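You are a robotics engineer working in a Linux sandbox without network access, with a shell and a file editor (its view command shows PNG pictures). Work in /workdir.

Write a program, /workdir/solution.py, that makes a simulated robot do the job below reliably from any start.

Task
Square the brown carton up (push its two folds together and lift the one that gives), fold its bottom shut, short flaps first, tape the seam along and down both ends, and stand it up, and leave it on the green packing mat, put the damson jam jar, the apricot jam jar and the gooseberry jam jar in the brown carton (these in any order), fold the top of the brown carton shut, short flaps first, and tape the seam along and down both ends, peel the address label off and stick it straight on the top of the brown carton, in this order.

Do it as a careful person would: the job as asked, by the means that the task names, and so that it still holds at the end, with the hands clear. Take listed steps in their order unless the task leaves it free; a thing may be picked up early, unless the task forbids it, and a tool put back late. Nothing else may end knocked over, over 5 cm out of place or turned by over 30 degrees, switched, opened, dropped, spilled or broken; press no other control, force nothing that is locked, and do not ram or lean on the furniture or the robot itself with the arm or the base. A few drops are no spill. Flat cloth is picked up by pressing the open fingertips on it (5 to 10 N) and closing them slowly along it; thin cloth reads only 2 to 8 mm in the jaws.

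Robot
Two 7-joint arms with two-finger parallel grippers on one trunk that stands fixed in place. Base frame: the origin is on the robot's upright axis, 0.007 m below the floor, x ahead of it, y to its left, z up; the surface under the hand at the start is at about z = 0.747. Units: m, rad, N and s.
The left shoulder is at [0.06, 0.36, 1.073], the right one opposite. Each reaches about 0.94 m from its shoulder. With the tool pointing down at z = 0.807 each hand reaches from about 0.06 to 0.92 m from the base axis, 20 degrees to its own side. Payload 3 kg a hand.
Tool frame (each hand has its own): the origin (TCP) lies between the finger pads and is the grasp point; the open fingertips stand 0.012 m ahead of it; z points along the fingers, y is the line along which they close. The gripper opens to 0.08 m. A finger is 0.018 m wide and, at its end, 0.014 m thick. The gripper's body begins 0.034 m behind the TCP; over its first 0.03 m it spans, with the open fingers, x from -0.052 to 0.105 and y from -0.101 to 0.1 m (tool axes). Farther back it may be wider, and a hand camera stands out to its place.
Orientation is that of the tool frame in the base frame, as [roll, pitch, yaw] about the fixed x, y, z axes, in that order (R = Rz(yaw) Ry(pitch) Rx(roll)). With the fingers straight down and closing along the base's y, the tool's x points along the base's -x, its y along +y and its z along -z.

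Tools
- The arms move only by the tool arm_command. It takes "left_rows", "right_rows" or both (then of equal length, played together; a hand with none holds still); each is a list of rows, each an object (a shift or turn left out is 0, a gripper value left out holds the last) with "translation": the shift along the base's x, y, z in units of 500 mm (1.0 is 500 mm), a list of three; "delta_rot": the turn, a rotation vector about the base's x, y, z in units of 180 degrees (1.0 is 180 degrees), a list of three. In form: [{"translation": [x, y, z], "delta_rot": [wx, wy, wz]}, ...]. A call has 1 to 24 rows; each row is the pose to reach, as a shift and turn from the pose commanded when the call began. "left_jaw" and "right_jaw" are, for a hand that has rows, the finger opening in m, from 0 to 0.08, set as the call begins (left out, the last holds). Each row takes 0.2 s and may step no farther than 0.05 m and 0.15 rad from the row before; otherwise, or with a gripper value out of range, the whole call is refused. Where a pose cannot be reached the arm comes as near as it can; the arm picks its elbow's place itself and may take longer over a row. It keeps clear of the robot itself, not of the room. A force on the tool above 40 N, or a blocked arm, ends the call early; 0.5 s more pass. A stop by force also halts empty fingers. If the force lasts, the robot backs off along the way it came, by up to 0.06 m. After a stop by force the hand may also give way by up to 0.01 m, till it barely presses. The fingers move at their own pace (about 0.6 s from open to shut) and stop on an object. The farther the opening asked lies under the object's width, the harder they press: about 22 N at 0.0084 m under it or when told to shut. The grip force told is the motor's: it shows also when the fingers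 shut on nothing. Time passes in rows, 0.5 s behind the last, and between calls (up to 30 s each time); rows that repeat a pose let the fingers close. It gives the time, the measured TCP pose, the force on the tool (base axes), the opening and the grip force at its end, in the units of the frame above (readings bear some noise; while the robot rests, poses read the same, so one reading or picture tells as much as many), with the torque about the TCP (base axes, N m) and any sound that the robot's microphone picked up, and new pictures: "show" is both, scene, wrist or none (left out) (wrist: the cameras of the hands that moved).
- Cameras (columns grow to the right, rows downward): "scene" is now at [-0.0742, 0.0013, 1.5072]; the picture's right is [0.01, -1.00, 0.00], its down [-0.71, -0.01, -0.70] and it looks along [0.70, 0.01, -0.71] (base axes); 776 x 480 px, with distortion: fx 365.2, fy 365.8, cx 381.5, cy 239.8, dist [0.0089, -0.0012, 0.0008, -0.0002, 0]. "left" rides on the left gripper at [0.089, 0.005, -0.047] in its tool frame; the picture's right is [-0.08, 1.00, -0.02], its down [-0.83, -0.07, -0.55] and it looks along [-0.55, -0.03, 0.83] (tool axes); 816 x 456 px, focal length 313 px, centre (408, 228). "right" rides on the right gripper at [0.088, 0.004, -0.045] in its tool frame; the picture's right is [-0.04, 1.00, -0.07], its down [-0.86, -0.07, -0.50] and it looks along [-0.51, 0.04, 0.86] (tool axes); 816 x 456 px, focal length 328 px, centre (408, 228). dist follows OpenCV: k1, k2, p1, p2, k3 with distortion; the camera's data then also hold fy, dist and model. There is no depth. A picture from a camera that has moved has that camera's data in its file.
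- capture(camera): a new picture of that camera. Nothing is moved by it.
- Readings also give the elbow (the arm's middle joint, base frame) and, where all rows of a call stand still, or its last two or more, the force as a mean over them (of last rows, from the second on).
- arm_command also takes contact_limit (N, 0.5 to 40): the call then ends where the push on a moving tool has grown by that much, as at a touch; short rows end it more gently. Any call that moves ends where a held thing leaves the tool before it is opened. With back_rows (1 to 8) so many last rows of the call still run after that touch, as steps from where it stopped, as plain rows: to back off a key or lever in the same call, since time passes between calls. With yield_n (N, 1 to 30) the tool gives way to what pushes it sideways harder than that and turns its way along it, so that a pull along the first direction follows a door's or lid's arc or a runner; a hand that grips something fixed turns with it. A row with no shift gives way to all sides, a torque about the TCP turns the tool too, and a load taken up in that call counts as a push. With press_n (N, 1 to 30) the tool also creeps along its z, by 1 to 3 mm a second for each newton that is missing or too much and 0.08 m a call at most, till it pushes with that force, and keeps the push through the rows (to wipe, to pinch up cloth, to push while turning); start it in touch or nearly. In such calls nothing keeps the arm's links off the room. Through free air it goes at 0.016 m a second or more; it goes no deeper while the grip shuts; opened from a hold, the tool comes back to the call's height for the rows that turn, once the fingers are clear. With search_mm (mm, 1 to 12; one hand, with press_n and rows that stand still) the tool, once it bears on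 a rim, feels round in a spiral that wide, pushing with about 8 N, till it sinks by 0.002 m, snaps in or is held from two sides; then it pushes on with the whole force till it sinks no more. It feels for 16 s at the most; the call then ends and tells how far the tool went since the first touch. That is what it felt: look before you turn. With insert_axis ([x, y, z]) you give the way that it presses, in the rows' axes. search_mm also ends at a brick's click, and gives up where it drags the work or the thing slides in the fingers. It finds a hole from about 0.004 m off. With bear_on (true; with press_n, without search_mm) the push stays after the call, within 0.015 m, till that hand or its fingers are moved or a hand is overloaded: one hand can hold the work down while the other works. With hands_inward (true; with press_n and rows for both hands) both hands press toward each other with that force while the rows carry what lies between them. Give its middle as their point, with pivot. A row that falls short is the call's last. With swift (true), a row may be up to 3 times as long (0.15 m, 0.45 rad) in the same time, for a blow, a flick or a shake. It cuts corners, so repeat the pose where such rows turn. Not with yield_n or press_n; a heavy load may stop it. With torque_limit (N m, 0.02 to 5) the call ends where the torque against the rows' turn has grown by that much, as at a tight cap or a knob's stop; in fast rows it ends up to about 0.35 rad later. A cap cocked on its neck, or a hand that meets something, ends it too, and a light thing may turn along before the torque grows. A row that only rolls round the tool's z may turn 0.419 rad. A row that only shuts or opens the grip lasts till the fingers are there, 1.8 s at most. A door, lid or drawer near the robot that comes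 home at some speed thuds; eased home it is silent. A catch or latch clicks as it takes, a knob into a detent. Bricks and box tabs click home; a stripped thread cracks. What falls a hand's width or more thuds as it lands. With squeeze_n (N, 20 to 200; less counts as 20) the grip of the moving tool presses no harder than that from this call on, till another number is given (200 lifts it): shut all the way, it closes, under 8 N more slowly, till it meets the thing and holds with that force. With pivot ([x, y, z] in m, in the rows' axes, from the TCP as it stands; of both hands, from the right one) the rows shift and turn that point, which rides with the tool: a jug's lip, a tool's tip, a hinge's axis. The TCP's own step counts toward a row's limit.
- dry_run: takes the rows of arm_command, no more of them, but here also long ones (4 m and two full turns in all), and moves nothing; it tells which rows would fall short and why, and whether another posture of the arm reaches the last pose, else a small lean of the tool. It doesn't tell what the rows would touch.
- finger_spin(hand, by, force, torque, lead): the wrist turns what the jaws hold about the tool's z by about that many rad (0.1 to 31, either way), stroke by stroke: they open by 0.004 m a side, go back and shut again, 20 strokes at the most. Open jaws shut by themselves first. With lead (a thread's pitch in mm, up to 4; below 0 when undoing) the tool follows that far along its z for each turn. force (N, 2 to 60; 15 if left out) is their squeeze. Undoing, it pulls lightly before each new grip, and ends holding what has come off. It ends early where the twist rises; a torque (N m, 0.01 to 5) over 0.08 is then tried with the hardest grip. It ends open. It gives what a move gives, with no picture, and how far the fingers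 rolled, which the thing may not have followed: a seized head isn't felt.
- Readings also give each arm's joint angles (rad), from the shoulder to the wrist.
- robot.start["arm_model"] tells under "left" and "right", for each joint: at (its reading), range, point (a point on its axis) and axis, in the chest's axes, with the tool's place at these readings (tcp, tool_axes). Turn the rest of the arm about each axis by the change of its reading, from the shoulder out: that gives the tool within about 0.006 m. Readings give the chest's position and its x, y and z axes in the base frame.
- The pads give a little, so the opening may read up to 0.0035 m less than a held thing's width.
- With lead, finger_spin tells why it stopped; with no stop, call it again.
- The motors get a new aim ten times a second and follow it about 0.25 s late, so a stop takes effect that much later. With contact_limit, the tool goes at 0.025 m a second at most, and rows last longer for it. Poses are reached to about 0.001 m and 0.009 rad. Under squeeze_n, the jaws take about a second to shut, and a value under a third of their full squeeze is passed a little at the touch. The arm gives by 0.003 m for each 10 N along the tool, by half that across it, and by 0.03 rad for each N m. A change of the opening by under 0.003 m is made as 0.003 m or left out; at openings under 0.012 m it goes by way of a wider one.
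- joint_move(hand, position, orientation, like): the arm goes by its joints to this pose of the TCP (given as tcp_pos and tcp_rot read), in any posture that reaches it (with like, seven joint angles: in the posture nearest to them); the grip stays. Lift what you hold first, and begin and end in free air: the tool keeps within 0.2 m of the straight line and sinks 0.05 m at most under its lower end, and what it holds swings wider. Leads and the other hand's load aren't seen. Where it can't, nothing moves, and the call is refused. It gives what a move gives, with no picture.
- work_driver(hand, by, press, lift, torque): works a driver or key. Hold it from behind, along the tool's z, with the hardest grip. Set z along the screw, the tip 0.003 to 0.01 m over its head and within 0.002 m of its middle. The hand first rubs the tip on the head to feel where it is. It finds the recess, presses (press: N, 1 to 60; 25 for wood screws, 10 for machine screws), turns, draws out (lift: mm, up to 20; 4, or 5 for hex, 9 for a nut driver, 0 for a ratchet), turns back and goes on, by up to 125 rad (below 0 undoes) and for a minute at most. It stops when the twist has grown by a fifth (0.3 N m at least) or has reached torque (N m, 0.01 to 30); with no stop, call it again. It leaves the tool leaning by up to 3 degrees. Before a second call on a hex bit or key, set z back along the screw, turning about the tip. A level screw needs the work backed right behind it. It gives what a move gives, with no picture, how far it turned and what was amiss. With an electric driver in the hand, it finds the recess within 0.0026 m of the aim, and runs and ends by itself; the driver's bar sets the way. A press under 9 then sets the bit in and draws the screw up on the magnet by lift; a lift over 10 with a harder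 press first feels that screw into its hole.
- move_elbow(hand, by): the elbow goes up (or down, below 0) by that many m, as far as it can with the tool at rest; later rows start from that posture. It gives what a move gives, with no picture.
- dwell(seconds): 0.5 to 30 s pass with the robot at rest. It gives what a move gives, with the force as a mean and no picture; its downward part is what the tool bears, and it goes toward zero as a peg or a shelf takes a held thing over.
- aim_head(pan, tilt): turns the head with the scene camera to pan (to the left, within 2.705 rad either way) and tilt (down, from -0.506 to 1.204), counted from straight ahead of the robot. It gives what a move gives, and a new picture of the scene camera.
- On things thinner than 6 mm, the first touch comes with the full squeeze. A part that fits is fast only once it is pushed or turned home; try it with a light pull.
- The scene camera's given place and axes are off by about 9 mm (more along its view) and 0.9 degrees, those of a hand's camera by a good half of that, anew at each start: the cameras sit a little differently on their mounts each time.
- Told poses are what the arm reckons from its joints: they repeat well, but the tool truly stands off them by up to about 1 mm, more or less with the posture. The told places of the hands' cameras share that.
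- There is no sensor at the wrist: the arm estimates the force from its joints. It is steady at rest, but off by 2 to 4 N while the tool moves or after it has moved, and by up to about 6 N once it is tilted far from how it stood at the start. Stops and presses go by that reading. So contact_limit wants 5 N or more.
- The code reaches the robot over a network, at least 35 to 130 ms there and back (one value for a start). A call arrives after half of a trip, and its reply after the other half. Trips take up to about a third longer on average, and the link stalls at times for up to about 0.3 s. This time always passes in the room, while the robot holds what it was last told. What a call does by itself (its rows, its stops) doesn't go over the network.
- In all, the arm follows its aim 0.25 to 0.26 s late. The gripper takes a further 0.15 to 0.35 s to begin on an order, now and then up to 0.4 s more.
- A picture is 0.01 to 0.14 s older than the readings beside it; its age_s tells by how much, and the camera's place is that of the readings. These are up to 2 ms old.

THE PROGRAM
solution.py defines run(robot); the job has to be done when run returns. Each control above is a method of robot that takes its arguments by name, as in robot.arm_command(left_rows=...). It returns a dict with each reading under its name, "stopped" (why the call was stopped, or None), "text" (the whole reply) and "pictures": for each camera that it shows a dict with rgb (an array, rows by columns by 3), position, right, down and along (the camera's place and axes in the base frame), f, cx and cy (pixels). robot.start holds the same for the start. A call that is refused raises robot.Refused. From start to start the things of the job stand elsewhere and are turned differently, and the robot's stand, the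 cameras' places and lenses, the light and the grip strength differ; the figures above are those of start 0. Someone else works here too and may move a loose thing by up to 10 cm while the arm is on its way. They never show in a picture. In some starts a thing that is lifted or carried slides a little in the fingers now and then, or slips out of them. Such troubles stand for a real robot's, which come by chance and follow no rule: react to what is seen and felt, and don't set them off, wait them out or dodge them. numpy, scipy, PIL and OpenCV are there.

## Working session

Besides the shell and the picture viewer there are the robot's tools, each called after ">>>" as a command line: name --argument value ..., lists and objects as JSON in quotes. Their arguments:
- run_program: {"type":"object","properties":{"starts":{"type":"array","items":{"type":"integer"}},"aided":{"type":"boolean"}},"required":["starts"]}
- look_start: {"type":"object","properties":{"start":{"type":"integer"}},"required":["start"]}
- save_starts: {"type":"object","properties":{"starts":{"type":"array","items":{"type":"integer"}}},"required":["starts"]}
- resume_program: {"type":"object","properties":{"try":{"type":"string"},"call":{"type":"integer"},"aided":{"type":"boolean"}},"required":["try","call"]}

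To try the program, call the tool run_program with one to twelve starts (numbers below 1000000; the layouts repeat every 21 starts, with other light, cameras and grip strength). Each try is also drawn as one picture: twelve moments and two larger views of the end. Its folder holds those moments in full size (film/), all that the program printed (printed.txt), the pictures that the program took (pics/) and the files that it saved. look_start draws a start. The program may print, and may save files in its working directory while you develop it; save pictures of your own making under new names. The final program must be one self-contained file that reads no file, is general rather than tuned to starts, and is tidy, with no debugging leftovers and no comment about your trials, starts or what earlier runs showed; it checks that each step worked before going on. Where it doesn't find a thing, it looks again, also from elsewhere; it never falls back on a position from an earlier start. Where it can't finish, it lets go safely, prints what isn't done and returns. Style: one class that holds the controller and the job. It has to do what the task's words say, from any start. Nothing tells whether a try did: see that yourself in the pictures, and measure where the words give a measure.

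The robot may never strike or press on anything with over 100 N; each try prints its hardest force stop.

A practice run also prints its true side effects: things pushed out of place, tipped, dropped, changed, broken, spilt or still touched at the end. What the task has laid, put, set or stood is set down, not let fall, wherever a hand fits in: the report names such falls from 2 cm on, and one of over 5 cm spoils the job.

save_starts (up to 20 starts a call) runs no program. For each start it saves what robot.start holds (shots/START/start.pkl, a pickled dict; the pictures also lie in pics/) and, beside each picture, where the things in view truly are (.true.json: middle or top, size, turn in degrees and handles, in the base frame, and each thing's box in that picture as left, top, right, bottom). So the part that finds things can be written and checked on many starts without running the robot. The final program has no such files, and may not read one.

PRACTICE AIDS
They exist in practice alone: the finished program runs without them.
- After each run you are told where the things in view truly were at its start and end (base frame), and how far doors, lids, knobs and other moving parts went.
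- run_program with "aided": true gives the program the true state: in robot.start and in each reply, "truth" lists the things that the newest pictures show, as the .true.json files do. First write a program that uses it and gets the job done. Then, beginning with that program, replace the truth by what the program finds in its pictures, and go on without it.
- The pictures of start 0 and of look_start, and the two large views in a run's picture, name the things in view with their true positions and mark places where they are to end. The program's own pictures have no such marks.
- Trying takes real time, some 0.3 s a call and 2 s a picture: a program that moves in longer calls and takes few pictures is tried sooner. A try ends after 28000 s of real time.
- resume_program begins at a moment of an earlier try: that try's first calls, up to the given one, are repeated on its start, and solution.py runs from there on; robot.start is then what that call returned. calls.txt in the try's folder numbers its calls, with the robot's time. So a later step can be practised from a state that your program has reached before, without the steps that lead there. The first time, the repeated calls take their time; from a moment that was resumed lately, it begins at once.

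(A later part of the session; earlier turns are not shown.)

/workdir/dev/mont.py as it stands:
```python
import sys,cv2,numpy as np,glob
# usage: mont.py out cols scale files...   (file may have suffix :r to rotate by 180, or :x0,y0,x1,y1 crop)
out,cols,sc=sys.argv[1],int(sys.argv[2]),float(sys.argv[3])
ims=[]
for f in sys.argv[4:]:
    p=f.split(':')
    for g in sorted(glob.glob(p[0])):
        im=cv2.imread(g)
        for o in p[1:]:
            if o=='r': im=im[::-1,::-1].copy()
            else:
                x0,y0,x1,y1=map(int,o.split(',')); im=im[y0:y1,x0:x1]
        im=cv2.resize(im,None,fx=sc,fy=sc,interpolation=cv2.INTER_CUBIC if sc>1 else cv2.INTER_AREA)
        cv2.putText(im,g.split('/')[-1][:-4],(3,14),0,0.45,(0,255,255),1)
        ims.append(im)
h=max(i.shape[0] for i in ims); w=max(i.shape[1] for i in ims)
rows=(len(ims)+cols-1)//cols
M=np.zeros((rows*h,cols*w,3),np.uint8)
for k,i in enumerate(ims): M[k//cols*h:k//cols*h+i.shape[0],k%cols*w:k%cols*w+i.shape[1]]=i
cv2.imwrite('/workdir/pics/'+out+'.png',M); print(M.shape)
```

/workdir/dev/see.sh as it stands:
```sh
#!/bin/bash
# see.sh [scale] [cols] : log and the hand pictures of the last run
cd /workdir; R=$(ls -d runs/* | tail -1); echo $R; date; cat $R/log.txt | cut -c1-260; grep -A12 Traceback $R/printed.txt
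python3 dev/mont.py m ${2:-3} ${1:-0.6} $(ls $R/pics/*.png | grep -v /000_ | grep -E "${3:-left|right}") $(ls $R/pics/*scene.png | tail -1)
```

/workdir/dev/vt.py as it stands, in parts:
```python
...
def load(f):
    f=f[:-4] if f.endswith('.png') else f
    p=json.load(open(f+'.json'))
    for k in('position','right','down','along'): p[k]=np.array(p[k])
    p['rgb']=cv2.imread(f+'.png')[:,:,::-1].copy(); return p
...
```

```bash
cd /workdir; dev/see.sh 0.5 4 png
```

```text
runs/014_start21
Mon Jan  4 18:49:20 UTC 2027
4  r [ 0.679 -0.043  0.864] e [ 1.8 -1.   7.7] F [0.7, -5.4, 15.6] w 0.0498 0.1
5  A bb=0 bt=0 bw=45 fb=0.1 ft=0.2 lb=0 lt=0 lw=135 rb=-0 rt=-0 rw=135 [0.634, -0.031, 0.82] -93.0
   box [0.6788 0.017  0.8   ] l [ 0.05  0.96 -0.29] a [ 1.   -0.05  0.  ] res 0.149
6  r [ 0.671 -0.14   0.902] e [-0.8  1.4  4.9] F [0.9, 2.4, 8.3] w 0.0498 0.0
7  A bb=0 bt=0 bw=85 fb=0.1 ft=0.2 lt=0 lw=95 rb=-0 rt=-0 rw=95 [0.632, -0.04, 0.82] -93.0
   box [ 0.6746 -0.0353  0.8197] l [ 0.04  1.   -0.04] a [ 1.   -0.04  0.  ] res 0.016
10  A bb=0 bt=0 bw=102 ft=0.2 lb=0 lt=0 lw=78 rb=-0 rt=-0 rw=78 [0.632, -0.04, 0.82] -93.0
   box [ 0.6738 -0.0574  0.8185] l [0.04 1.   0.07] a [ 1.   -0.04  0.  ] res 0.037
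  jm left [-0.85  1.17  1.23  2.21 -0.31 -0.25 -2.09] [-0.84  1.16  1.2   2.19 -0.46 -0.25 -1.94]
  jm right [-1.16  1.22  1.48  2.29  0.78 -0.17 -3.16] [-1.17  1.23  1.46  2.32  0.61 -0.17 -3.02]
  ! 14 stopped in row 6 (left hand): the force on the tool passed its limit at 45 N (the readings are from after the stop); the commanded pose is now the measured one
14 squeeze l [0.681 0.081 0.846] e [0. 0. 0.] F [3.1, 2.5, -2.7] w 0.045 0.0
14 squeeze r [ 0.669 -0.198  0.845] e [0. 0. 0.] F [2.2, -0.1, 0.3] w 0.0447 0.0
  ! 15 stopped in row 3 (left hand): the force on the tool passed its limit at 41 N (the readings are from after the stop); the commanded pose is now the measured one
15 turned l [0.681 0.078 0.855] e [0. 0. 0.] F [2.1, 1.4, -1.5] w 0.045 0.0
15 turned r [ 0.67  -0.192  0.86 ] e [0. 0. 0.] F [2.2, 0.8, 0.5] w 0.0447 0.0
16  A bb=1.4 bt=0 bw=143 fb=-0.4 lb=1.6 lt=0 lw=37 rb=0.8 rt=-0 rw=37 [0.652, 0.016, 0.835] -97.0
   box [ 0.687  -0.0434  0.7944] l [0.14 0.89 0.44] a [ 0.99 -0.13 -0.05] res 0.160
17 down l [0.68  0.058 0.867] e [-0.   1.6  0.7] F [3.1, 3.4, -1.3] w 0.045 0.0
17 down r [ 0.671 -0.173  0.867] e [-0.1 -0.3  0.6] F [0.4, 1.0, 1.2] w 0.0447 0.1
20  A bb=1.4 bt=0 bw=128.1 fb=0 ft=0.2 lb=1.5 lt=0 lw=51.9 rb=0.8 rt=0 rw=51.9 [0.657, 0.049, 0.82] -105.0
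   box [ 0.6866 -0.0033  0.8058] l [0.24 0.94 0.25] a [ 0.97 -0.25  0.  ] res 0.125
  jm left [ 0.12  0.57  0.03  1.48  0.54  1.21 -0.33] [ 0.13  0.57  0.03  1.47  0.54  1.22 -0.32]
  jm right [ 0.15  0.18  0.07  2.11  0.7   0.73 -0.03] [ 0.13  0.18  0.09  2.11  0.7   0.73 -0.03]
24 fold l [0.715 0.105 0.843] e [ 0.4 -0.8  0.5] F [2.5, 0.8, -0.3] w 0.08 0.1
24 fold r [ 0.658 -0.112  0.843] e [-0.2 -0.   0.2] F [-0.4, 1.0, 1.3] w 0.0798 0.1
27  A bb=1.4 bt=0 bw=136.1 fb=0 ft=0.2 lb=1.5 lt=0 lw=43.9 rb=0.8 rt=0 rw=43.9 [0.659, 0.06, 0.82] -104.0
   box [0.6875 0.0009 0.7995] l [0.24 0.93 0.29] a [ 0.97 -0.25 -0.  ] res 0.151
28 fold l [0.723 0.134 0.901] e [ 0.2 -0.2  0.3] F [2.1, 2.5, -1.9] w 0.08 0.2
28 fold r [ 0.651 -0.141  0.9  ] e [-0.2  0.4 -0.4] F [1.9, 3.8, -0.5] w 0.0798 0.2
29  A bb=1.4 bt=0 bw=128.1 fb=0 lb=1.5 lt=0 lw=51.9 rb=0.8 rw=51.9 [0.659, 0.06, 0.82] -104.0
   box [0.6862 0.0043 0.7984] l [0.3  0.92 0.25] a [ 0.95 -0.28 -0.09] res 0.103
30 fold l [0.716 0.11  0.819] e [ 0.3 -0.2  0.7] F [1.0, 1.7, -0.8] w 0.08 0.2
30 fold r [ 0.657 -0.117  0.819] e [-0.2  0.3  0.4] F [0.8, 1.8, 4.2] w 0.0798 0.1
33  A bb=1.3 bt=0 bw=148.4 fb=0 lb=1.5 lt=0 lw=31.6 rb=0.6 rw=31.6 [0.666, 0.086, 0.82] -104.0
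   box [0.6867 0.0142 0.7742] l [0.34 0.87 0.36] a [ 0.94 -0.29 -0.19] res 0.156
34 fold l [0.722 0.134 0.99 ] e [-0.1 -0.3 -0.4] F [2.1, 0.8, -0.7] w 0.08 0.1
34 fold r [ 0.651 -0.141  0.991] e [-0.1 -0.2  0.4] F [0.6, 3.0, -1.3] w 0.0798 0.1
37  A bb=1.3 bt=0 bw=128.7 fb=0 lb=1.5 lt=0 lw=51.3 rb=0.6 rt=0 rw=51.3 [0.666, 0.086, 0.82] -104.0
   box [0.6945 0.0295 0.8031] l [0.27 0.94 0.22] a [ 0.96 -0.27 -0.03] res 0.118
(960, 1632, 3)
```

View /workdir/pics/m.png

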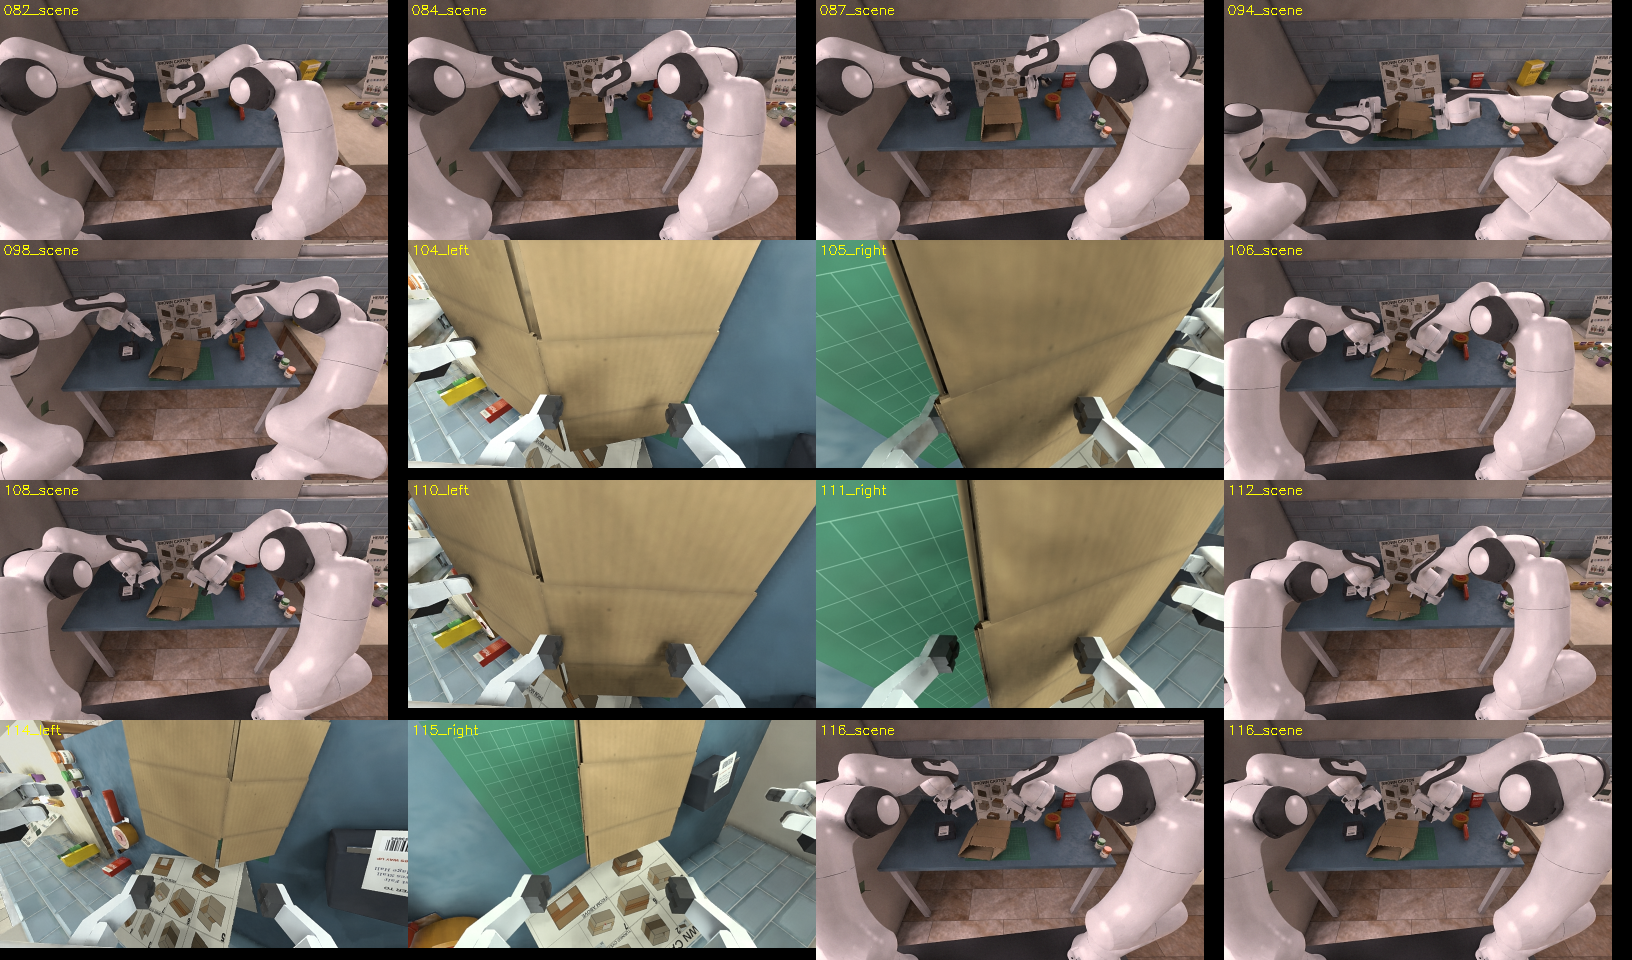

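```bash
cd /workdir && ls && cat dev/lib1.py
```

```text
__pycache__
dev
pics
runs
shots
solution.py
start0
import numpy as np, cv2, json, pickle
from scipy.spatial.transform import Rotation as Rot
np.set_printoptions(precision=4, suppress=True, linewidth=200)
def unit(v):
    v=np.asarray(v,float); return v/np.linalg.norm(v)
def rv(axis,a): return Rot.from_rotvec(unit(axis)*a).as_matrix()
def frame(z,y=None,x=None):
    z=unit(z)
    if y is not None:
        y=np.asarray(y,float); y=unit(y-z*(y@z)); x=np.cross(y,z)
    else:
        x=np.asarray(x,float); x=unit(x-z*(x@z)); y=np.cross(z,x)
    return np.column_stack([x,y,z])
X,Y,Z=np.eye(3)
D=np.pi/180
def down(yaw): return frame(-Z,y=[-np.sin(yaw),np.cos(yaw),0])
def V(*a): return np.array(a,float)
def tip(pt,R,off): return (pt-R@V(*off),R)
def rod(a,t):
    K=np.array([[0,-a[2],a[1]],[a[2],0,-a[0]],[-a[1],a[0],0]]); return np.eye(3)+np.sin(t)*K+(1-np.cos(t))*K@K
class Kin:
    def __init__(s,st):
        s.m={h:{k:np.array(v) for k,v in m.items()} for h,m in st['arm_model'].items()}; s.c=np.array(st['chest position'])
    def fk(s,h,q):
        m=s.m[h]; R=np.eye(3); t=s.c.copy(); P=[];A=[]
        for i in range(7):
            P.append(R@m['point'][i]+t); A.append(R@m['axis'][i])
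            Ri=rod(unit(m['axis'][i]),q[i]-m['at'][i]); t=t+R@(m['point'][i]-Ri@m['point'][i]); R=R@Ri
        return R@m['tcp']+t,R@m['tool_axes'].T,np.array(P),np.array(A)
    def ik(s,h,p,R,q0,it=80):
        lo,hi=s.m[h]['range'].T; q=np.array(q0,float)
        for k in range(it):
            pp,RR,P,A=s.fk(h,q); e=np.r_[p-pp,0.3*Rot.from_matrix(R@RR.T).as_rotvec()]
            J=np.vstack([np.cross(A,pp-P).T,0.3*A.T]); Ji=J.T@np.linalg.inv(J@J.T+1e-4*np.eye(6))
            g=np.clip(lo+0.5-q,0,None)-np.clip(q-hi+0.5,0,None); g[:3]+=2*np.cross(A[:3],P[3]-P[:3])[:,2]; g[2]-=0.1*q[2]
            dq=Ji@e+(0.5 if k<it-10 else 0)*(g-Ji@J@g); dq*=min(1,0.4/np.abs(dq).max()); q=np.clip(q+dq,lo+0.03,hi-0.03)
        return q,np.linalg.norm(e)
    def best(s,h,p,R):
        lo,hi=s.m[h]['range'].T; out=[]
        for q5 in(0,-1.5,1.5):
            for q7 in(-2.3,0.7):
                q,e=s.ik(h,p,R,[0.4,0.5,0,1.6,q5,1.0,q7])
                if e<1e-3: out.append((min(np.minimum(q-lo,hi-q).min(),0.6)+s.fk(h,q)[2][3][2]-0.05*abs(q[4]),q))
        return max(out,key=lambda x:x[0])[1] if out else None
LOG=open('log.txt','w')
def log(*a): print(*a,file=LOG,flush=True)
class Base:
    def __init__(s,robot,model=None):
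        s.r=robot; s.last=robot.start
        if 'left_tcp_pos' not in s.last: s.last=robot.dwell(seconds=0.5)
        s.cmd={h:s.meas(h) for h in('left','right')}
        s.T={}; s.fresh=set(); s.n=0; s.mounts={}; s.hist=[]
        s.take(robot.start); s.n=0
        s.k=Kin(robot.start if 'arm_model' in robot.start else MODEL)
    def take(s,o):
        s.n+=1
        if 'left_tcp_pos' in o: s.last=o
        tr=o.get('truth')
        if tr:
            for t in tr: s.T[t['name']]=t; s.fresh.add(t['name'])
        for h,pic in o.get('pictures',{}).items():
            if h!='scene' and h not in s.mounts:
                p0,R0=s.meas(h); C=R0.T@np.column_stack([pic['right'],pic['down'],pic['along']])
                s.mounts[h]=(R0.T@(pic['position']-p0),Rot.from_matrix(C).as_matrix())
        with open('hist.pkl','ab') as f: pickle.dump({k:v for k,v in o.items() if k!='pictures'},f)
        return o
    def meas(s,h):
        return np.array(s.last[h+'_tcp_pos']),Rot.from_euler('xyz',s.last[h+'_tcp_rot']).as_matrix()
    def move(s,left=None,right=None,step=0.04,turn=0.13,**kw):
        return s.via(left=[left] if left else None,right=[right] if right else None,step=step,turn=turn,**kw)
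    def via(s,left=None,right=None,step=0.04,turn=0.13,**kw):
        goals={h:[s.cmd[h]]+list(g) for h,g in(('left',left),('right',right)) if g is not None}
        paths={h:[] for h in goals}
        for i in range(1,len(next(iter(goals.values())))):
            n=1
            for h,g in goals.items():
                n=max(n,int(np.ceil(np.linalg.norm(g[i][0]-g[i-1][0])/step)),int(np.ceil(Rot.from_matrix(g[i][1]@g[i-1][1].T).magnitude()/turn)))
            for h,g in goals.items():
                (p0,R0),(p,R)=g[i-1],g[i]; w=Rot.from_matrix(R@R0.T).as_rotvec()
                paths[h]+=[(p0+(np.asarray(p)-p0)*k/n,Rot.from_rotvec(w*k/n).as_matrix()@R0) for k in range(1,n+1)]
        return s.play(paths,**kw)
    def play(s,paths,**kw):
        n=len(next(iter(paths.values())))
        for i in range(0,n,24):
            a={}
            for h,P in paths.items():
                p0,R0=s.cmd[h]
                a[h+'_rows']=[dict(translation=list(map(float,(p-p0)/0.5)),delta_rot=list(map(float,Rot.from_matrix(R@R0.T).as_rotvec()/np.pi))) for p,R in P[i:i+24]]
            s.fresh=set()
            o=s.take(s.r.arm_command(**a,**kw))
            if not kw.get('show'): s.fresh=set()
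            for h,P in paths.items(): s.cmd[h]=P[i:i+24][-1]
            ex=s.extra(o)
            if ex: log('  !',s.n,*ex)
            if o['stopped'] or 'out of reach' in o['text']:
                for h in (('left','right') if 'passed its limit' in o['text'] else paths): s.cmd[h]=s.meas(h)
                break
        return o
    def extra(s,o): return [l for l in o['text'].split('\n') if not l.startswith(('t:','left_','right_','chest','head pan','stops so far')) and 'joints allow' not in l]
    def jm(s,h,p,R,like=None):
        q=like if like is not None else s.k.best(h,p,R)
        kw={} if q is None else dict(like=list(map(float,q)))
        o=s.take(s.r.joint_move(hand=h,position=list(map(float,p)),orientation=list(map(float,Rot.from_matrix(R).as_euler('xyz'))),**kw))
        log('  jm',h,None if q is None else np.round(q,2),np.round(o[h+'_joint angles'],2),*s.extra(o))
        s.cmd[h]=(np.array(p),R); return o
    def cap(s,*cs):
        for c in cs: o=s.take(s.r.capture(camera=c))
        return o
    def campose(s,h,pos,tgt,up):
        if h not in s.mounts: s.cap(h)
        c,C=s.mounts[h]
        W=frame(np.array(tgt)-np.array(pos),y=-np.array(up,float))
        R=W@C.T
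        return np.array(pos)-R@c,R
    def hold(s,h,n=3,**kw): return s.play({h:[s.cmd[h]]*n},**kw)
    def jaw(s,h,w,n=1,**kw): return s.play({h:[s.cmd[h]]*n},**{h+'_jaw':w},**kw)
    def by(s,h,d,**kw): return s.move(**{h:(s.cmd[h][0]+d,s.cmd[h][1])},**kw)
    def rep(s,h,tag=''):
        o=s.last; p,R=s.meas(h)
        log(s.n,tag,h[0],p.round(3),'e',((p-s.cmd[h][0])*1000).round(1),'F',o[h+'_wrist_force'],'w',o[h+'_grip_width'],o[h+'_gripper_force'])
    def tr(s,*names):
        for n in names:
            for k,t in s.T.items():
                if n in k: log('   T','' if k in s.fresh else 'OLD',{a:b for a,b in t.items() if a not in('box','moves','shut_open','size')})
    def ang(s,tag=''):
        log(s.n,tag,'A',' '.join('%s=%g'%(''.join(w[0] for w in k.replace('brown carton ','').replace(' flap','').split()),t['now']) for k,t in sorted(s.T.items()) if 'now' in t and k in s.fresh), s.T.get('brown carton inside',{}).get('top'),s.T.get('brown carton inside',{}).get('yaw'))
MODEL={'arm_model': {'left': {'at': [0.19862, 0.03927, 0.09111, 1.9635, -0.00384, 1.13813, 0.29147], 'range': [[-2.86234, 2.86234], [-1.72788, 1.72788], [-2.86234, 2.86234], [0.10472, 3.03687], [-2.86234, 2.86234], [-0.57596, 3.12414], [-3.64774, 2.07694]], 'point': [[0.06, 0.36, 0.0], [0.06, 0.36, 0.0], [0.0722, 0.3576, 0.3158], [0.1512, 0.334, 0.3125], [0.5184, 0.2242, 0.2267], [0.5184, 0.2242, 0.2267], [0.6028, 0.1989, 0.1198]], 'axis': [[0.0, 0.0, -1.0], [0.1974, 0.9803, 0.0], [-0.0385, 0.0077, -0.9992], [0.2856, 0.9583, -0.0036], [-0.8699, 0.2609, 0.4185], [0.2872, 0.9579, -0.0001], [-0.0008, 0.0004, 1.0]], 'slides': [False, False, False, False, False, False, False], 'tcp': [0.6028, 0.1989, 0.0198], 'tool_axes': [[-1.0, -0.0001, -0.0008], [-0.0001, 1.0, -0.0004], [0.0008, -0.0004, -1.0]]}, 'right':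 {'at': [0.08831, -0.23108, 0.09931, 2.4295, 0.0281, 0.94248, 0.16825], 'range': [[-2.86234, 2.86234], [-1.72788, 1.72788], [-2.86234, 2.86234], [0.10472, 3.03687], [-2.86234, 2.86234], [-0.57596, 3.12414], [-3.64774, 2.07694]], 'point': [[0.06, -0.36, 0.0], [0.06, -0.36, 0.0], [-0.0121, -0.3664, 0.3076], [0.0668, -0.3512, 0.3264], [0.4204, -0.2887, 0.1674], [0.4204, -0.2887, 0.1674], [0.5071, -0.2739, 0.0603]], 'axis': [[0.0, 0.0, 1.0], [-0.0882, 0.9961, 0.0], [-0.2282, -0.0202, 0.9734], [-0.1839, 0.9827, -0.0227], [0.7975, 0.1357, -0.5879], [-0.1677, 0.9858, 0.0], [-0.0002, 0.0, -1.0]], 'slides': [False, False, False, False, False, False, False], 'tcp': [0.5071, -0.2739, -0.0397], 'tool_axes': [[-1.0, -0.0004, 0.0002], [-0.0004, 1.0, 0.0], [-0.0002, 0.0, -1.0]]}}, 'chest position': [-0.0003, -0.0002, 1.0729]}
```

```bash
cd /workdir && cat dev/prim.py && cat dev/e3.py && cat dev/e4.py && cat dev/go.sh dev/see.sh
```

```text
PIV={'front bottom':((0,-0.0718,-0.048),(1,0,0)),'front top':((0,-0.0718,0.048),(-1,0,0)),'back bottom':((0,0.0718,-0.048),(-1,0,0)),'back top':((0,0.0718,0.048),(1,0,0)),
 'left bottom':((0.1018,0,-0.0443),(0,1,0)),'left top':((0.1018,0,0.0443),(0,-1,0)),'right bottom':((-0.1018,0,-0.0443),(0,-1,0)),'right top':((-0.1018,0,0.0443),(0,1,0))}
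SG={'left':1,'right':-1}
class Job(Base):
    def box(s,*cams):
        s.cap(*(cams or ('scene',)))
        A=[];B=[]
        for k,(p,ax) in PIV.items():
            n='brown carton '+k+' flap'
            if n in s.fresh:
                t=s.T[n]
                for e in(-0.05,0.05): A.append(V(*p)+e*V(*ax)); B.append(V(*t['pivot'])+e*V(*t['axis']))
        s.ang()
        if len(A)<4: log('   box unseen'); return s.c,s.B
        A=np.array(A);B=np.array(B); R,e=Rot.align_vectors(B-B.mean(0),A-A.mean(0)); R=R.as_matrix()
        s.c,s.B=B.mean(0)-R@A.mean(0),R
        log('   box',s.c,'l',R[:,0].round(2),'a',R[:,2].round(2),'res %.3f'%e)
        return s.c,s.B
    def both(s,f,args,**kw):
        return s.via(left=[f('left',*a) for a in args],right=[f('right',*a) for a in args],**kw)
    def rep2(s,tag=''): s.rep('left',tag); s.rep('right',tag)
    def flip(s,c,l,grip,rho,turn,c2,lift,beta=40):
        # c centre, l axis (to the left), grip offset (forward, up) from the centre; rho hands' roll (toward the robot +), turn: + takes the top away
        f=np.cross(l,Z)
        def pose(h,gap,t,cc):
            o=SG[h]*l; Q=rv(l,t*D)
            R=Q@rv(l,-rho*D)@frame(-o*np.cos(beta*D)-Z*np.sin(beta*D),x=-Z)
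            return tip(cc+Q@(f*grip[0]+Z*grip[1])+o*(0.1035+gap),R,(-0.0085,0,0.0115))
        for h in SG: s.jm(h,*pose(h,0.04,0,c+0.12*Z))
        s.both(pose,[(0.03,0,c)],left_jaw=0.045,right_jaw=0.045)
        s.both(pose,[(-0.003,0,c)],step=0.006); s.rep2('squeeze')
        ks=np.linspace(0,1,13)
        s.both(pose,[(-0.003,0,c+0.01*Z)]+[(-0.003,turn*k,c+(c2-c)*k+Z*(0.01+lift*np.sin(np.pi*k))) for k in ks[1:]],step=0.02,turn=0.1); s.rep2('turned'); s.box()
        s.both(pose,[(-0.003,turn,c2)],step=0.004); s.rep2('down')
        s.both(pose,[(0.03,turn,c2)],step=0.008); s.both(pose,[(0.05,turn,c2+0.1*Z)]); s.box()
    def fold(s,c,e,half,rim,path,tilt=30,jaw=0.08,first=True,step=0.008):
        # both hands push the flaps at +-e; path: (outward of the hinge, above it) of the inner finger's inner tip edge
        def pose(h,o,z):
            out=SG[h]*e
            R=frame(-Z*np.cos(tilt*D)-out*np.sin(tilt*D),y=e)
            return tip(V(c[0],c[1],rim+z)+out*(half+o),R,(0,-SG[h]*jaw/2,0.012))
        if first:
            for h in SG: s.jm(h,*pose(h,path[0][0],0.16))
            s.both(pose,path[:1],left_jaw=jaw,right_jaw=jaw)
        s.both(pose,path,step=step); s.rep2('fold')
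def run(robot):
    s=Base(robot); zt=s.T['green packing mat']['top'][2]
    s.move(left=(V(0.55,0.3,1.0),down(0)))
    for n,to in(('apricot',(0.53,-0.66)),('gooseberry',(0.60,-0.66)),('damson',(0.67,-0.66))):
        c=V(*s.T[n+' jam jar']['centre']); g=V(c[0],c[1],zt+0.056); t=V(*to,zt+0.0565); R=down(0)
        s.via(right=[(g+0.1*Z,R),(g,R)],right_jaw=0.08); s.jaw('right',0,squeeze_n=200); s.rep('right',n)
        s.via(right=[(g+0.09*Z,R),(t+0.09*Z,R),(t+0.01*Z,R)]); s.hold('right'); s.rep('right',n); s.move(right=(t,R),step=0.005); s.jaw('right',0.08); s.by('right',0.1*Z)
    c=s.T['brown carton']; yaw=(c['yaw']+90)*D; a=V(np.cos(yaw),np.sin(yaw),0); l=np.cross(Z,a)
    O=V(*c['centre'][:2],zt)
    # drag
    m=O-0.07*l
    s.move(right=(m+0.1*Z,down(yaw))); s.move(right=(m+0.03*Z,down(yaw)))
    s.move(right=(m+0.012*Z,down(yaw)),step=0.003,contact_limit=6); s.rep('right','press'); s.hold('right'); s.rep('right')
    s.by('right',-0.002*Z); s.hold('right'); s.rep('right')
    p=s.cmd['right'][0]
    s.move(right=(V(0.66,-0.11,p[2]),down(0)),step=0.01); s.rep('right','dragged'); s.by('right',0.2*Z); s.cap('right'); s.ang()
    c=s.T['brown carton inside']; yaw=(c['yaw']+90)*D; a=V(np.cos(yaw),np.sin(yaw),0); l=np.cross(Z,a)
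    O=V(*c['top'][:2],zt)+0.042*a
    def P(x,y,z): return O+a*x+l*y+Z*z
    def RL(t): return frame(-Z*np.cos(t)-l*np.sin(t),x=l)
    def RR(t): return frame(-Z*np.cos(t)+l*np.sin(t),x=-l)
    C=(-0.009,0,0.012)
    def look(tag):
        s.rep('left',tag); s.rep('right'); s.cap('scene'); s.ang()
    s.jm('right',*tip(P(0,-0.255,0.15),RR(0),C)); s.jm('left',*tip(P(0,0.115,0.15),RL(0),C))
    s.move(left=tip(P(0,0.115,0.001),RL(0),C),right=tip(P(0,-0.255,0.001),RR(0),C),step=0.02,left_jaw=0.05,right_jaw=0.05); look('down')
    s.move(left=tip(P(0,0.101,0.001),RL(0),C),right=tip(P(0,-0.243,0.001),RR(0),C),step=0.005); look('touch')
    s.move(right=tip(P(0,-0.238,0.001),RR(0),C),step=0.005); look('push')
    s.cap('left'); s.cap('right')
    def arc(t0,t1):
        Rr=[];Ll=[]
        for t in np.arange(t0+2.5,t1+0.1,2.5)*D:
            Rr.append(tip(P(0,-0.098-0.14*np.cos(t),0.001+0.14*np.sin(t)-0.02*min(1,t/1.2)),RR(0),C))
        s.play(dict(right=Rr)); look('arc%d'%t1)
    arc(0,10); s.cap('right'); arc(10,30); s.cap('right'); arc(30,55);  s.cap('left')
def run(robot):
    s=Job(robot); zt=0.747
    yaw=-3*D; a=V(np.cos(yaw),np.sin(yaw),0); l=np.cross(Z,a)
    O=V(0.636,-0.030,zt)+0.042*a
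    def P(x,y,z): return O+a*x+l*y+Z*z
    def RR(t): return frame(-Z*np.cos(t)+l*np.sin(t),x=-l)
    C=(-0.009,0,0.012)
    def at(t,dz=0): return tip(P(0,-0.099-0.14*np.cos(t*D),-0.001+dz+0.14*np.sin(t*D)),RR(4*D),C)
    s.cmd['right']=at(75)
    def arc(t0,t1,**k):
        s.play(dict(right=[at(t) for t in np.linspace(t0,t1,int(abs(t1-t0)/2)+1)[1:]])); s.rep('right'); s.box()
    p,R=s.cmd['left']
    s.move(left=(p+0.006*l,R),right=at(84),step=0.004)
    s.move(left=(p+0.018*l,R),right=at(92),step=0.004)
    s.via(left=[(p+0.03*l,R),(p+0.04*l+0.1*Z,R),(p+0.15*l+0.15*Z,R)])
    arc(92,135); arc(135,90)
    s.by('right',-0.04*l,step=0.005); s.by('right',0.1*Z-0.03*l)
    c,B=s.box(); l=unit(B[:,0]*[1,1,0])
    s.flip(c,l,(0,0.025),55,90,V(0.65,c[1],zt+0.119),0.045)
    c,B=s.c,s.B; l=unit(B[:,0]*[1,1,0])
    s.fold(c,l,0.1018,c[2]+0.0443,[(0.04,0.05),(-0.02,0.045),(-0.035,0.02),(-0.03,0.002)]); s.box('left','right','scene')
    s.fold(c,l,0.1018,c[2]+0.0443,[(-0.03,0.02),(0.0,0.06)],first=False); s.box()
    s.fold(c,l,0.1018,c[2]+0.0443,[(-0.03,0.02),(-0.03,0),(-0.025,-0.022)],first=False); s.box('left','right','scene')
    s.fold(c,l,0.1018,c[2]+0.0443,[(-0.03,0),(-0.03,0.02),(0.0,0.15)],first=False); s.box('left','right','scene')
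#!/bin/bash
cd /workdir; cat dev/lib1.py dev/prim.py "$@" > solution.py; python3 -m py_compile solution.py; date
#!/bin/bash
# see.sh [scale] [cols] : log and the hand pictures of the last run
cd /workdir; R=$(ls -d runs/* | tail -1); echo $R; date; cat $R/log.txt | cut -c1-260; grep -A12 Traceback $R/printed.txt
python3 dev/mont.py m ${2:-3} ${1:-0.6} $(ls $R/pics/*.png | grep -v /000_ | grep -E "${3:-left|right}") $(ls $R/pics/*scene.png | tail -1)
```

View /workdir/start0/pics/000_scene.png

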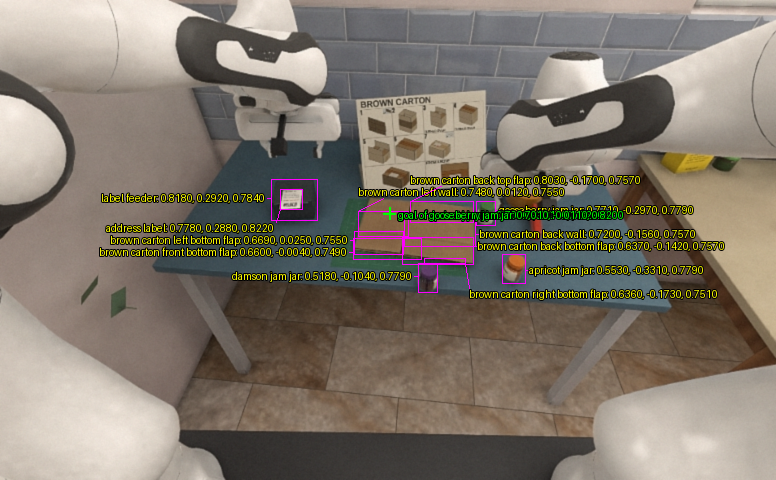

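```bash
cd /workdir && ls runs runs/014* runs/014*/film pics && cat shots/0/*.true.json 2>/dev/null | head -5; ls shots/0 shots/0/pics; python3 -c "
import json,glob
f=glob.glob('shots/0/pics/*scene*.true.json')[0]
for t in json.load(open(f))['things']: print(t)
"; nproc; free -g; python3 -c "import mujoco" 
```

```text
pics:
all0.png
all1.png
m.png
m2.png

runs:
003_start4
004_start11
005_start23
006_start21
007_start21
008_start21
009_start21
010_start21
011_start21
012_start21
013_start21
014_start21

runs/014_start21:
calls.txt
film
film.png
hist.pkl
log.txt
pics
printed.txt
solution.py

runs/014_start21/film:
00_93s.png
01_100s.png
02_105s.png
03_113s.png
04_120s.png
05_126s.png
06_131s.png
07_142s.png
08_142s.png
09_148s.png
10_154s.png
11_154s.png
shots/0:
pics
start.pkl

shots/0/pics:
000_left.json
000_left.png
000_left.true.json
000_right.json
000_right.png
000_right.true.json
000_scene.json
000_scene.png
000_scene.true.json
{'name': 'brown carton', 'centre': [0.743, -0.018, 0.749], 'size': [0.2, 0.096, 0.004], 'yaw': -99.0, 'tilt': 0, 'foot_top_z': [0.747, 0.75]}
{'name': 'green packing mat', 'top': [0.713, -0.044, 0.747], 'size': [0.38, 0.3], 'yaw': -95.0}
{'name': 'damson jam jar', 'centre': [0.518, -0.104, 0.779], 'size': [0.049, 0.049, 0.064], 'yaw': 65.0, 'tilt': 0, 'foot_top_z': [0.747, 0.811], 'box': [418, 263, 437, 292]}
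{'name': 'brown carton inside', 'top': [0.701, -0.011, 0.82], 'size': [0.188, 0.128], 'yaw': -99.0}
{'name': 'apricot jam jar', 'centre': [0.553, -0.331, 0.779], 'size': [0.049, 0.049, 0.064], 'yaw': 151.0, 'tilt': 0, 'foot_top_z': [0.747, 0.811], 'box': [502, 254, 525, 283]}
{'name': 'gooseberry jam jar', 'centre': [0.771, -0.297, 0.779], 'size': [0.049, 0.049, 0.064], 'yaw': -94.0, 'tilt': 0, 'foot_top_z': [0.747, 0.811], 'box': [476, 201, 495, 225]}
{'name': 'address label', 'centre': [0.778, 0.288, 0.822], 'size': [0.058, 0.087, 0.0], 'yaw': -85.0, 'tilt': 0, 'foot_top_z': [0.821, 0.823], 'box': [280, 189, 302, 209]}
{'name': 'brown carton right bottom flap', 'centre': [0.636, -0.173, 0.751], 'handles': [[0.613, -0.146, 0.75]], 'moves': 'turns', 'axis': [0.16, 0.99, -0.03], 'pivot': [0.671, -0.179, 0.751], 'now': -0.0, 'shut_open': [90.0, 0.0], 'box': [424, 258, 465, 263]}
{'name': 'brown carton back bottom flap', 'centre': [0.637, -0.142, 0.757], 'handles': [[0.605, -0.17, 0.757]], 'moves': 'turns', 'axis': [-0.16, -0.99, 0.0], 'pivot': [0.672, -0.148, 0.757], 'now': 0.0, 'shut_open': [90.0, 0.0], 'box': [402, 237, 473, 264]}
{'name': 'brown carton right wall', 'centre': [0.715, -0.186, 0.751], 'moves': 'turns', 'axis': [-0.99, 0.16, 0.0], 'pivot': [0.726, -0.117, 0.75], 'now': 2.0, 'shut_open': [90.0, 0.0]}
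{'name': 'brown carton back wall', 'centre': [0.72, -0.156, 0.757], 'moves': 'turns', 'axis': [-0.99, 0.16, 0.0], 'pivot': [0.704, -0.255, 0.755], 'now': 178.0, 'shut_open': [90.0, 0.0], 'box': [404, 215, 475, 246]}
{'name': 'brown carton left bottom flap', 'centre': [0.669, 0.025, 0.755], 'handles': [[0.638, 0.007, 0.756]], 'moves': 'turns', 'axis': [-0.16, -0.99, 0.03], 'pivot': [0.704, 0.019, 0.755], 'now': 0.0, 'shut_open': [90.0, 0.0], 'box': [354, 231, 403, 254]}
{'name': 'label feeder', 'centre': [0.818, 0.292, 0.784], 'size': [0.12, 0.118, 0.075], 'yaw': -85.0, 'tilt': 0, 'foot_top_z': [0.747, 0.822], 'box': [271, 179, 317, 220]}
{'name': 'brown carton front bottom flap', 'centre': [0.66, -0.004, 0.749], 'handles': [[0.639, 0.032, 0.749]], 'moves': 'turns', 'axis': [0.16, 0.99, 0.0], 'pivot': [0.695, -0.01, 0.749], 'now': 0.0, 'shut_open': [90.0, 0.0], 'box': [353, 238, 421, 259]}
{'name': 'brown carton left wall', 'centre': [0.748, 0.012, 0.755], 'moves': 'turns', 'axis': [-0.99, 0.16, 0.0], 'pivot': [0.736, -0.057, 0.756], 'now': 2.0, 'shut_open': [90.0, 0.0], 'box': [358, 211, 408, 236]}
{'name': 'brown carton back top flap', 'centre': [0.803, -0.17, 0.757], 'handles': [[0.83, -0.174, 0.757]], 'moves': 'turns', 'axis': [0.16, 0.99, 0.0], 'pivot': [0.767, -0.164, 0.757], 'now': 0.0, 'shut_open': [90.0, 0.0], 'box': [410, 201, 473, 222]}
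2
               total        used        free      shared  buff/cache   available
Mem:               3           0           3           0           0           3
Swap:              0           0           0
```

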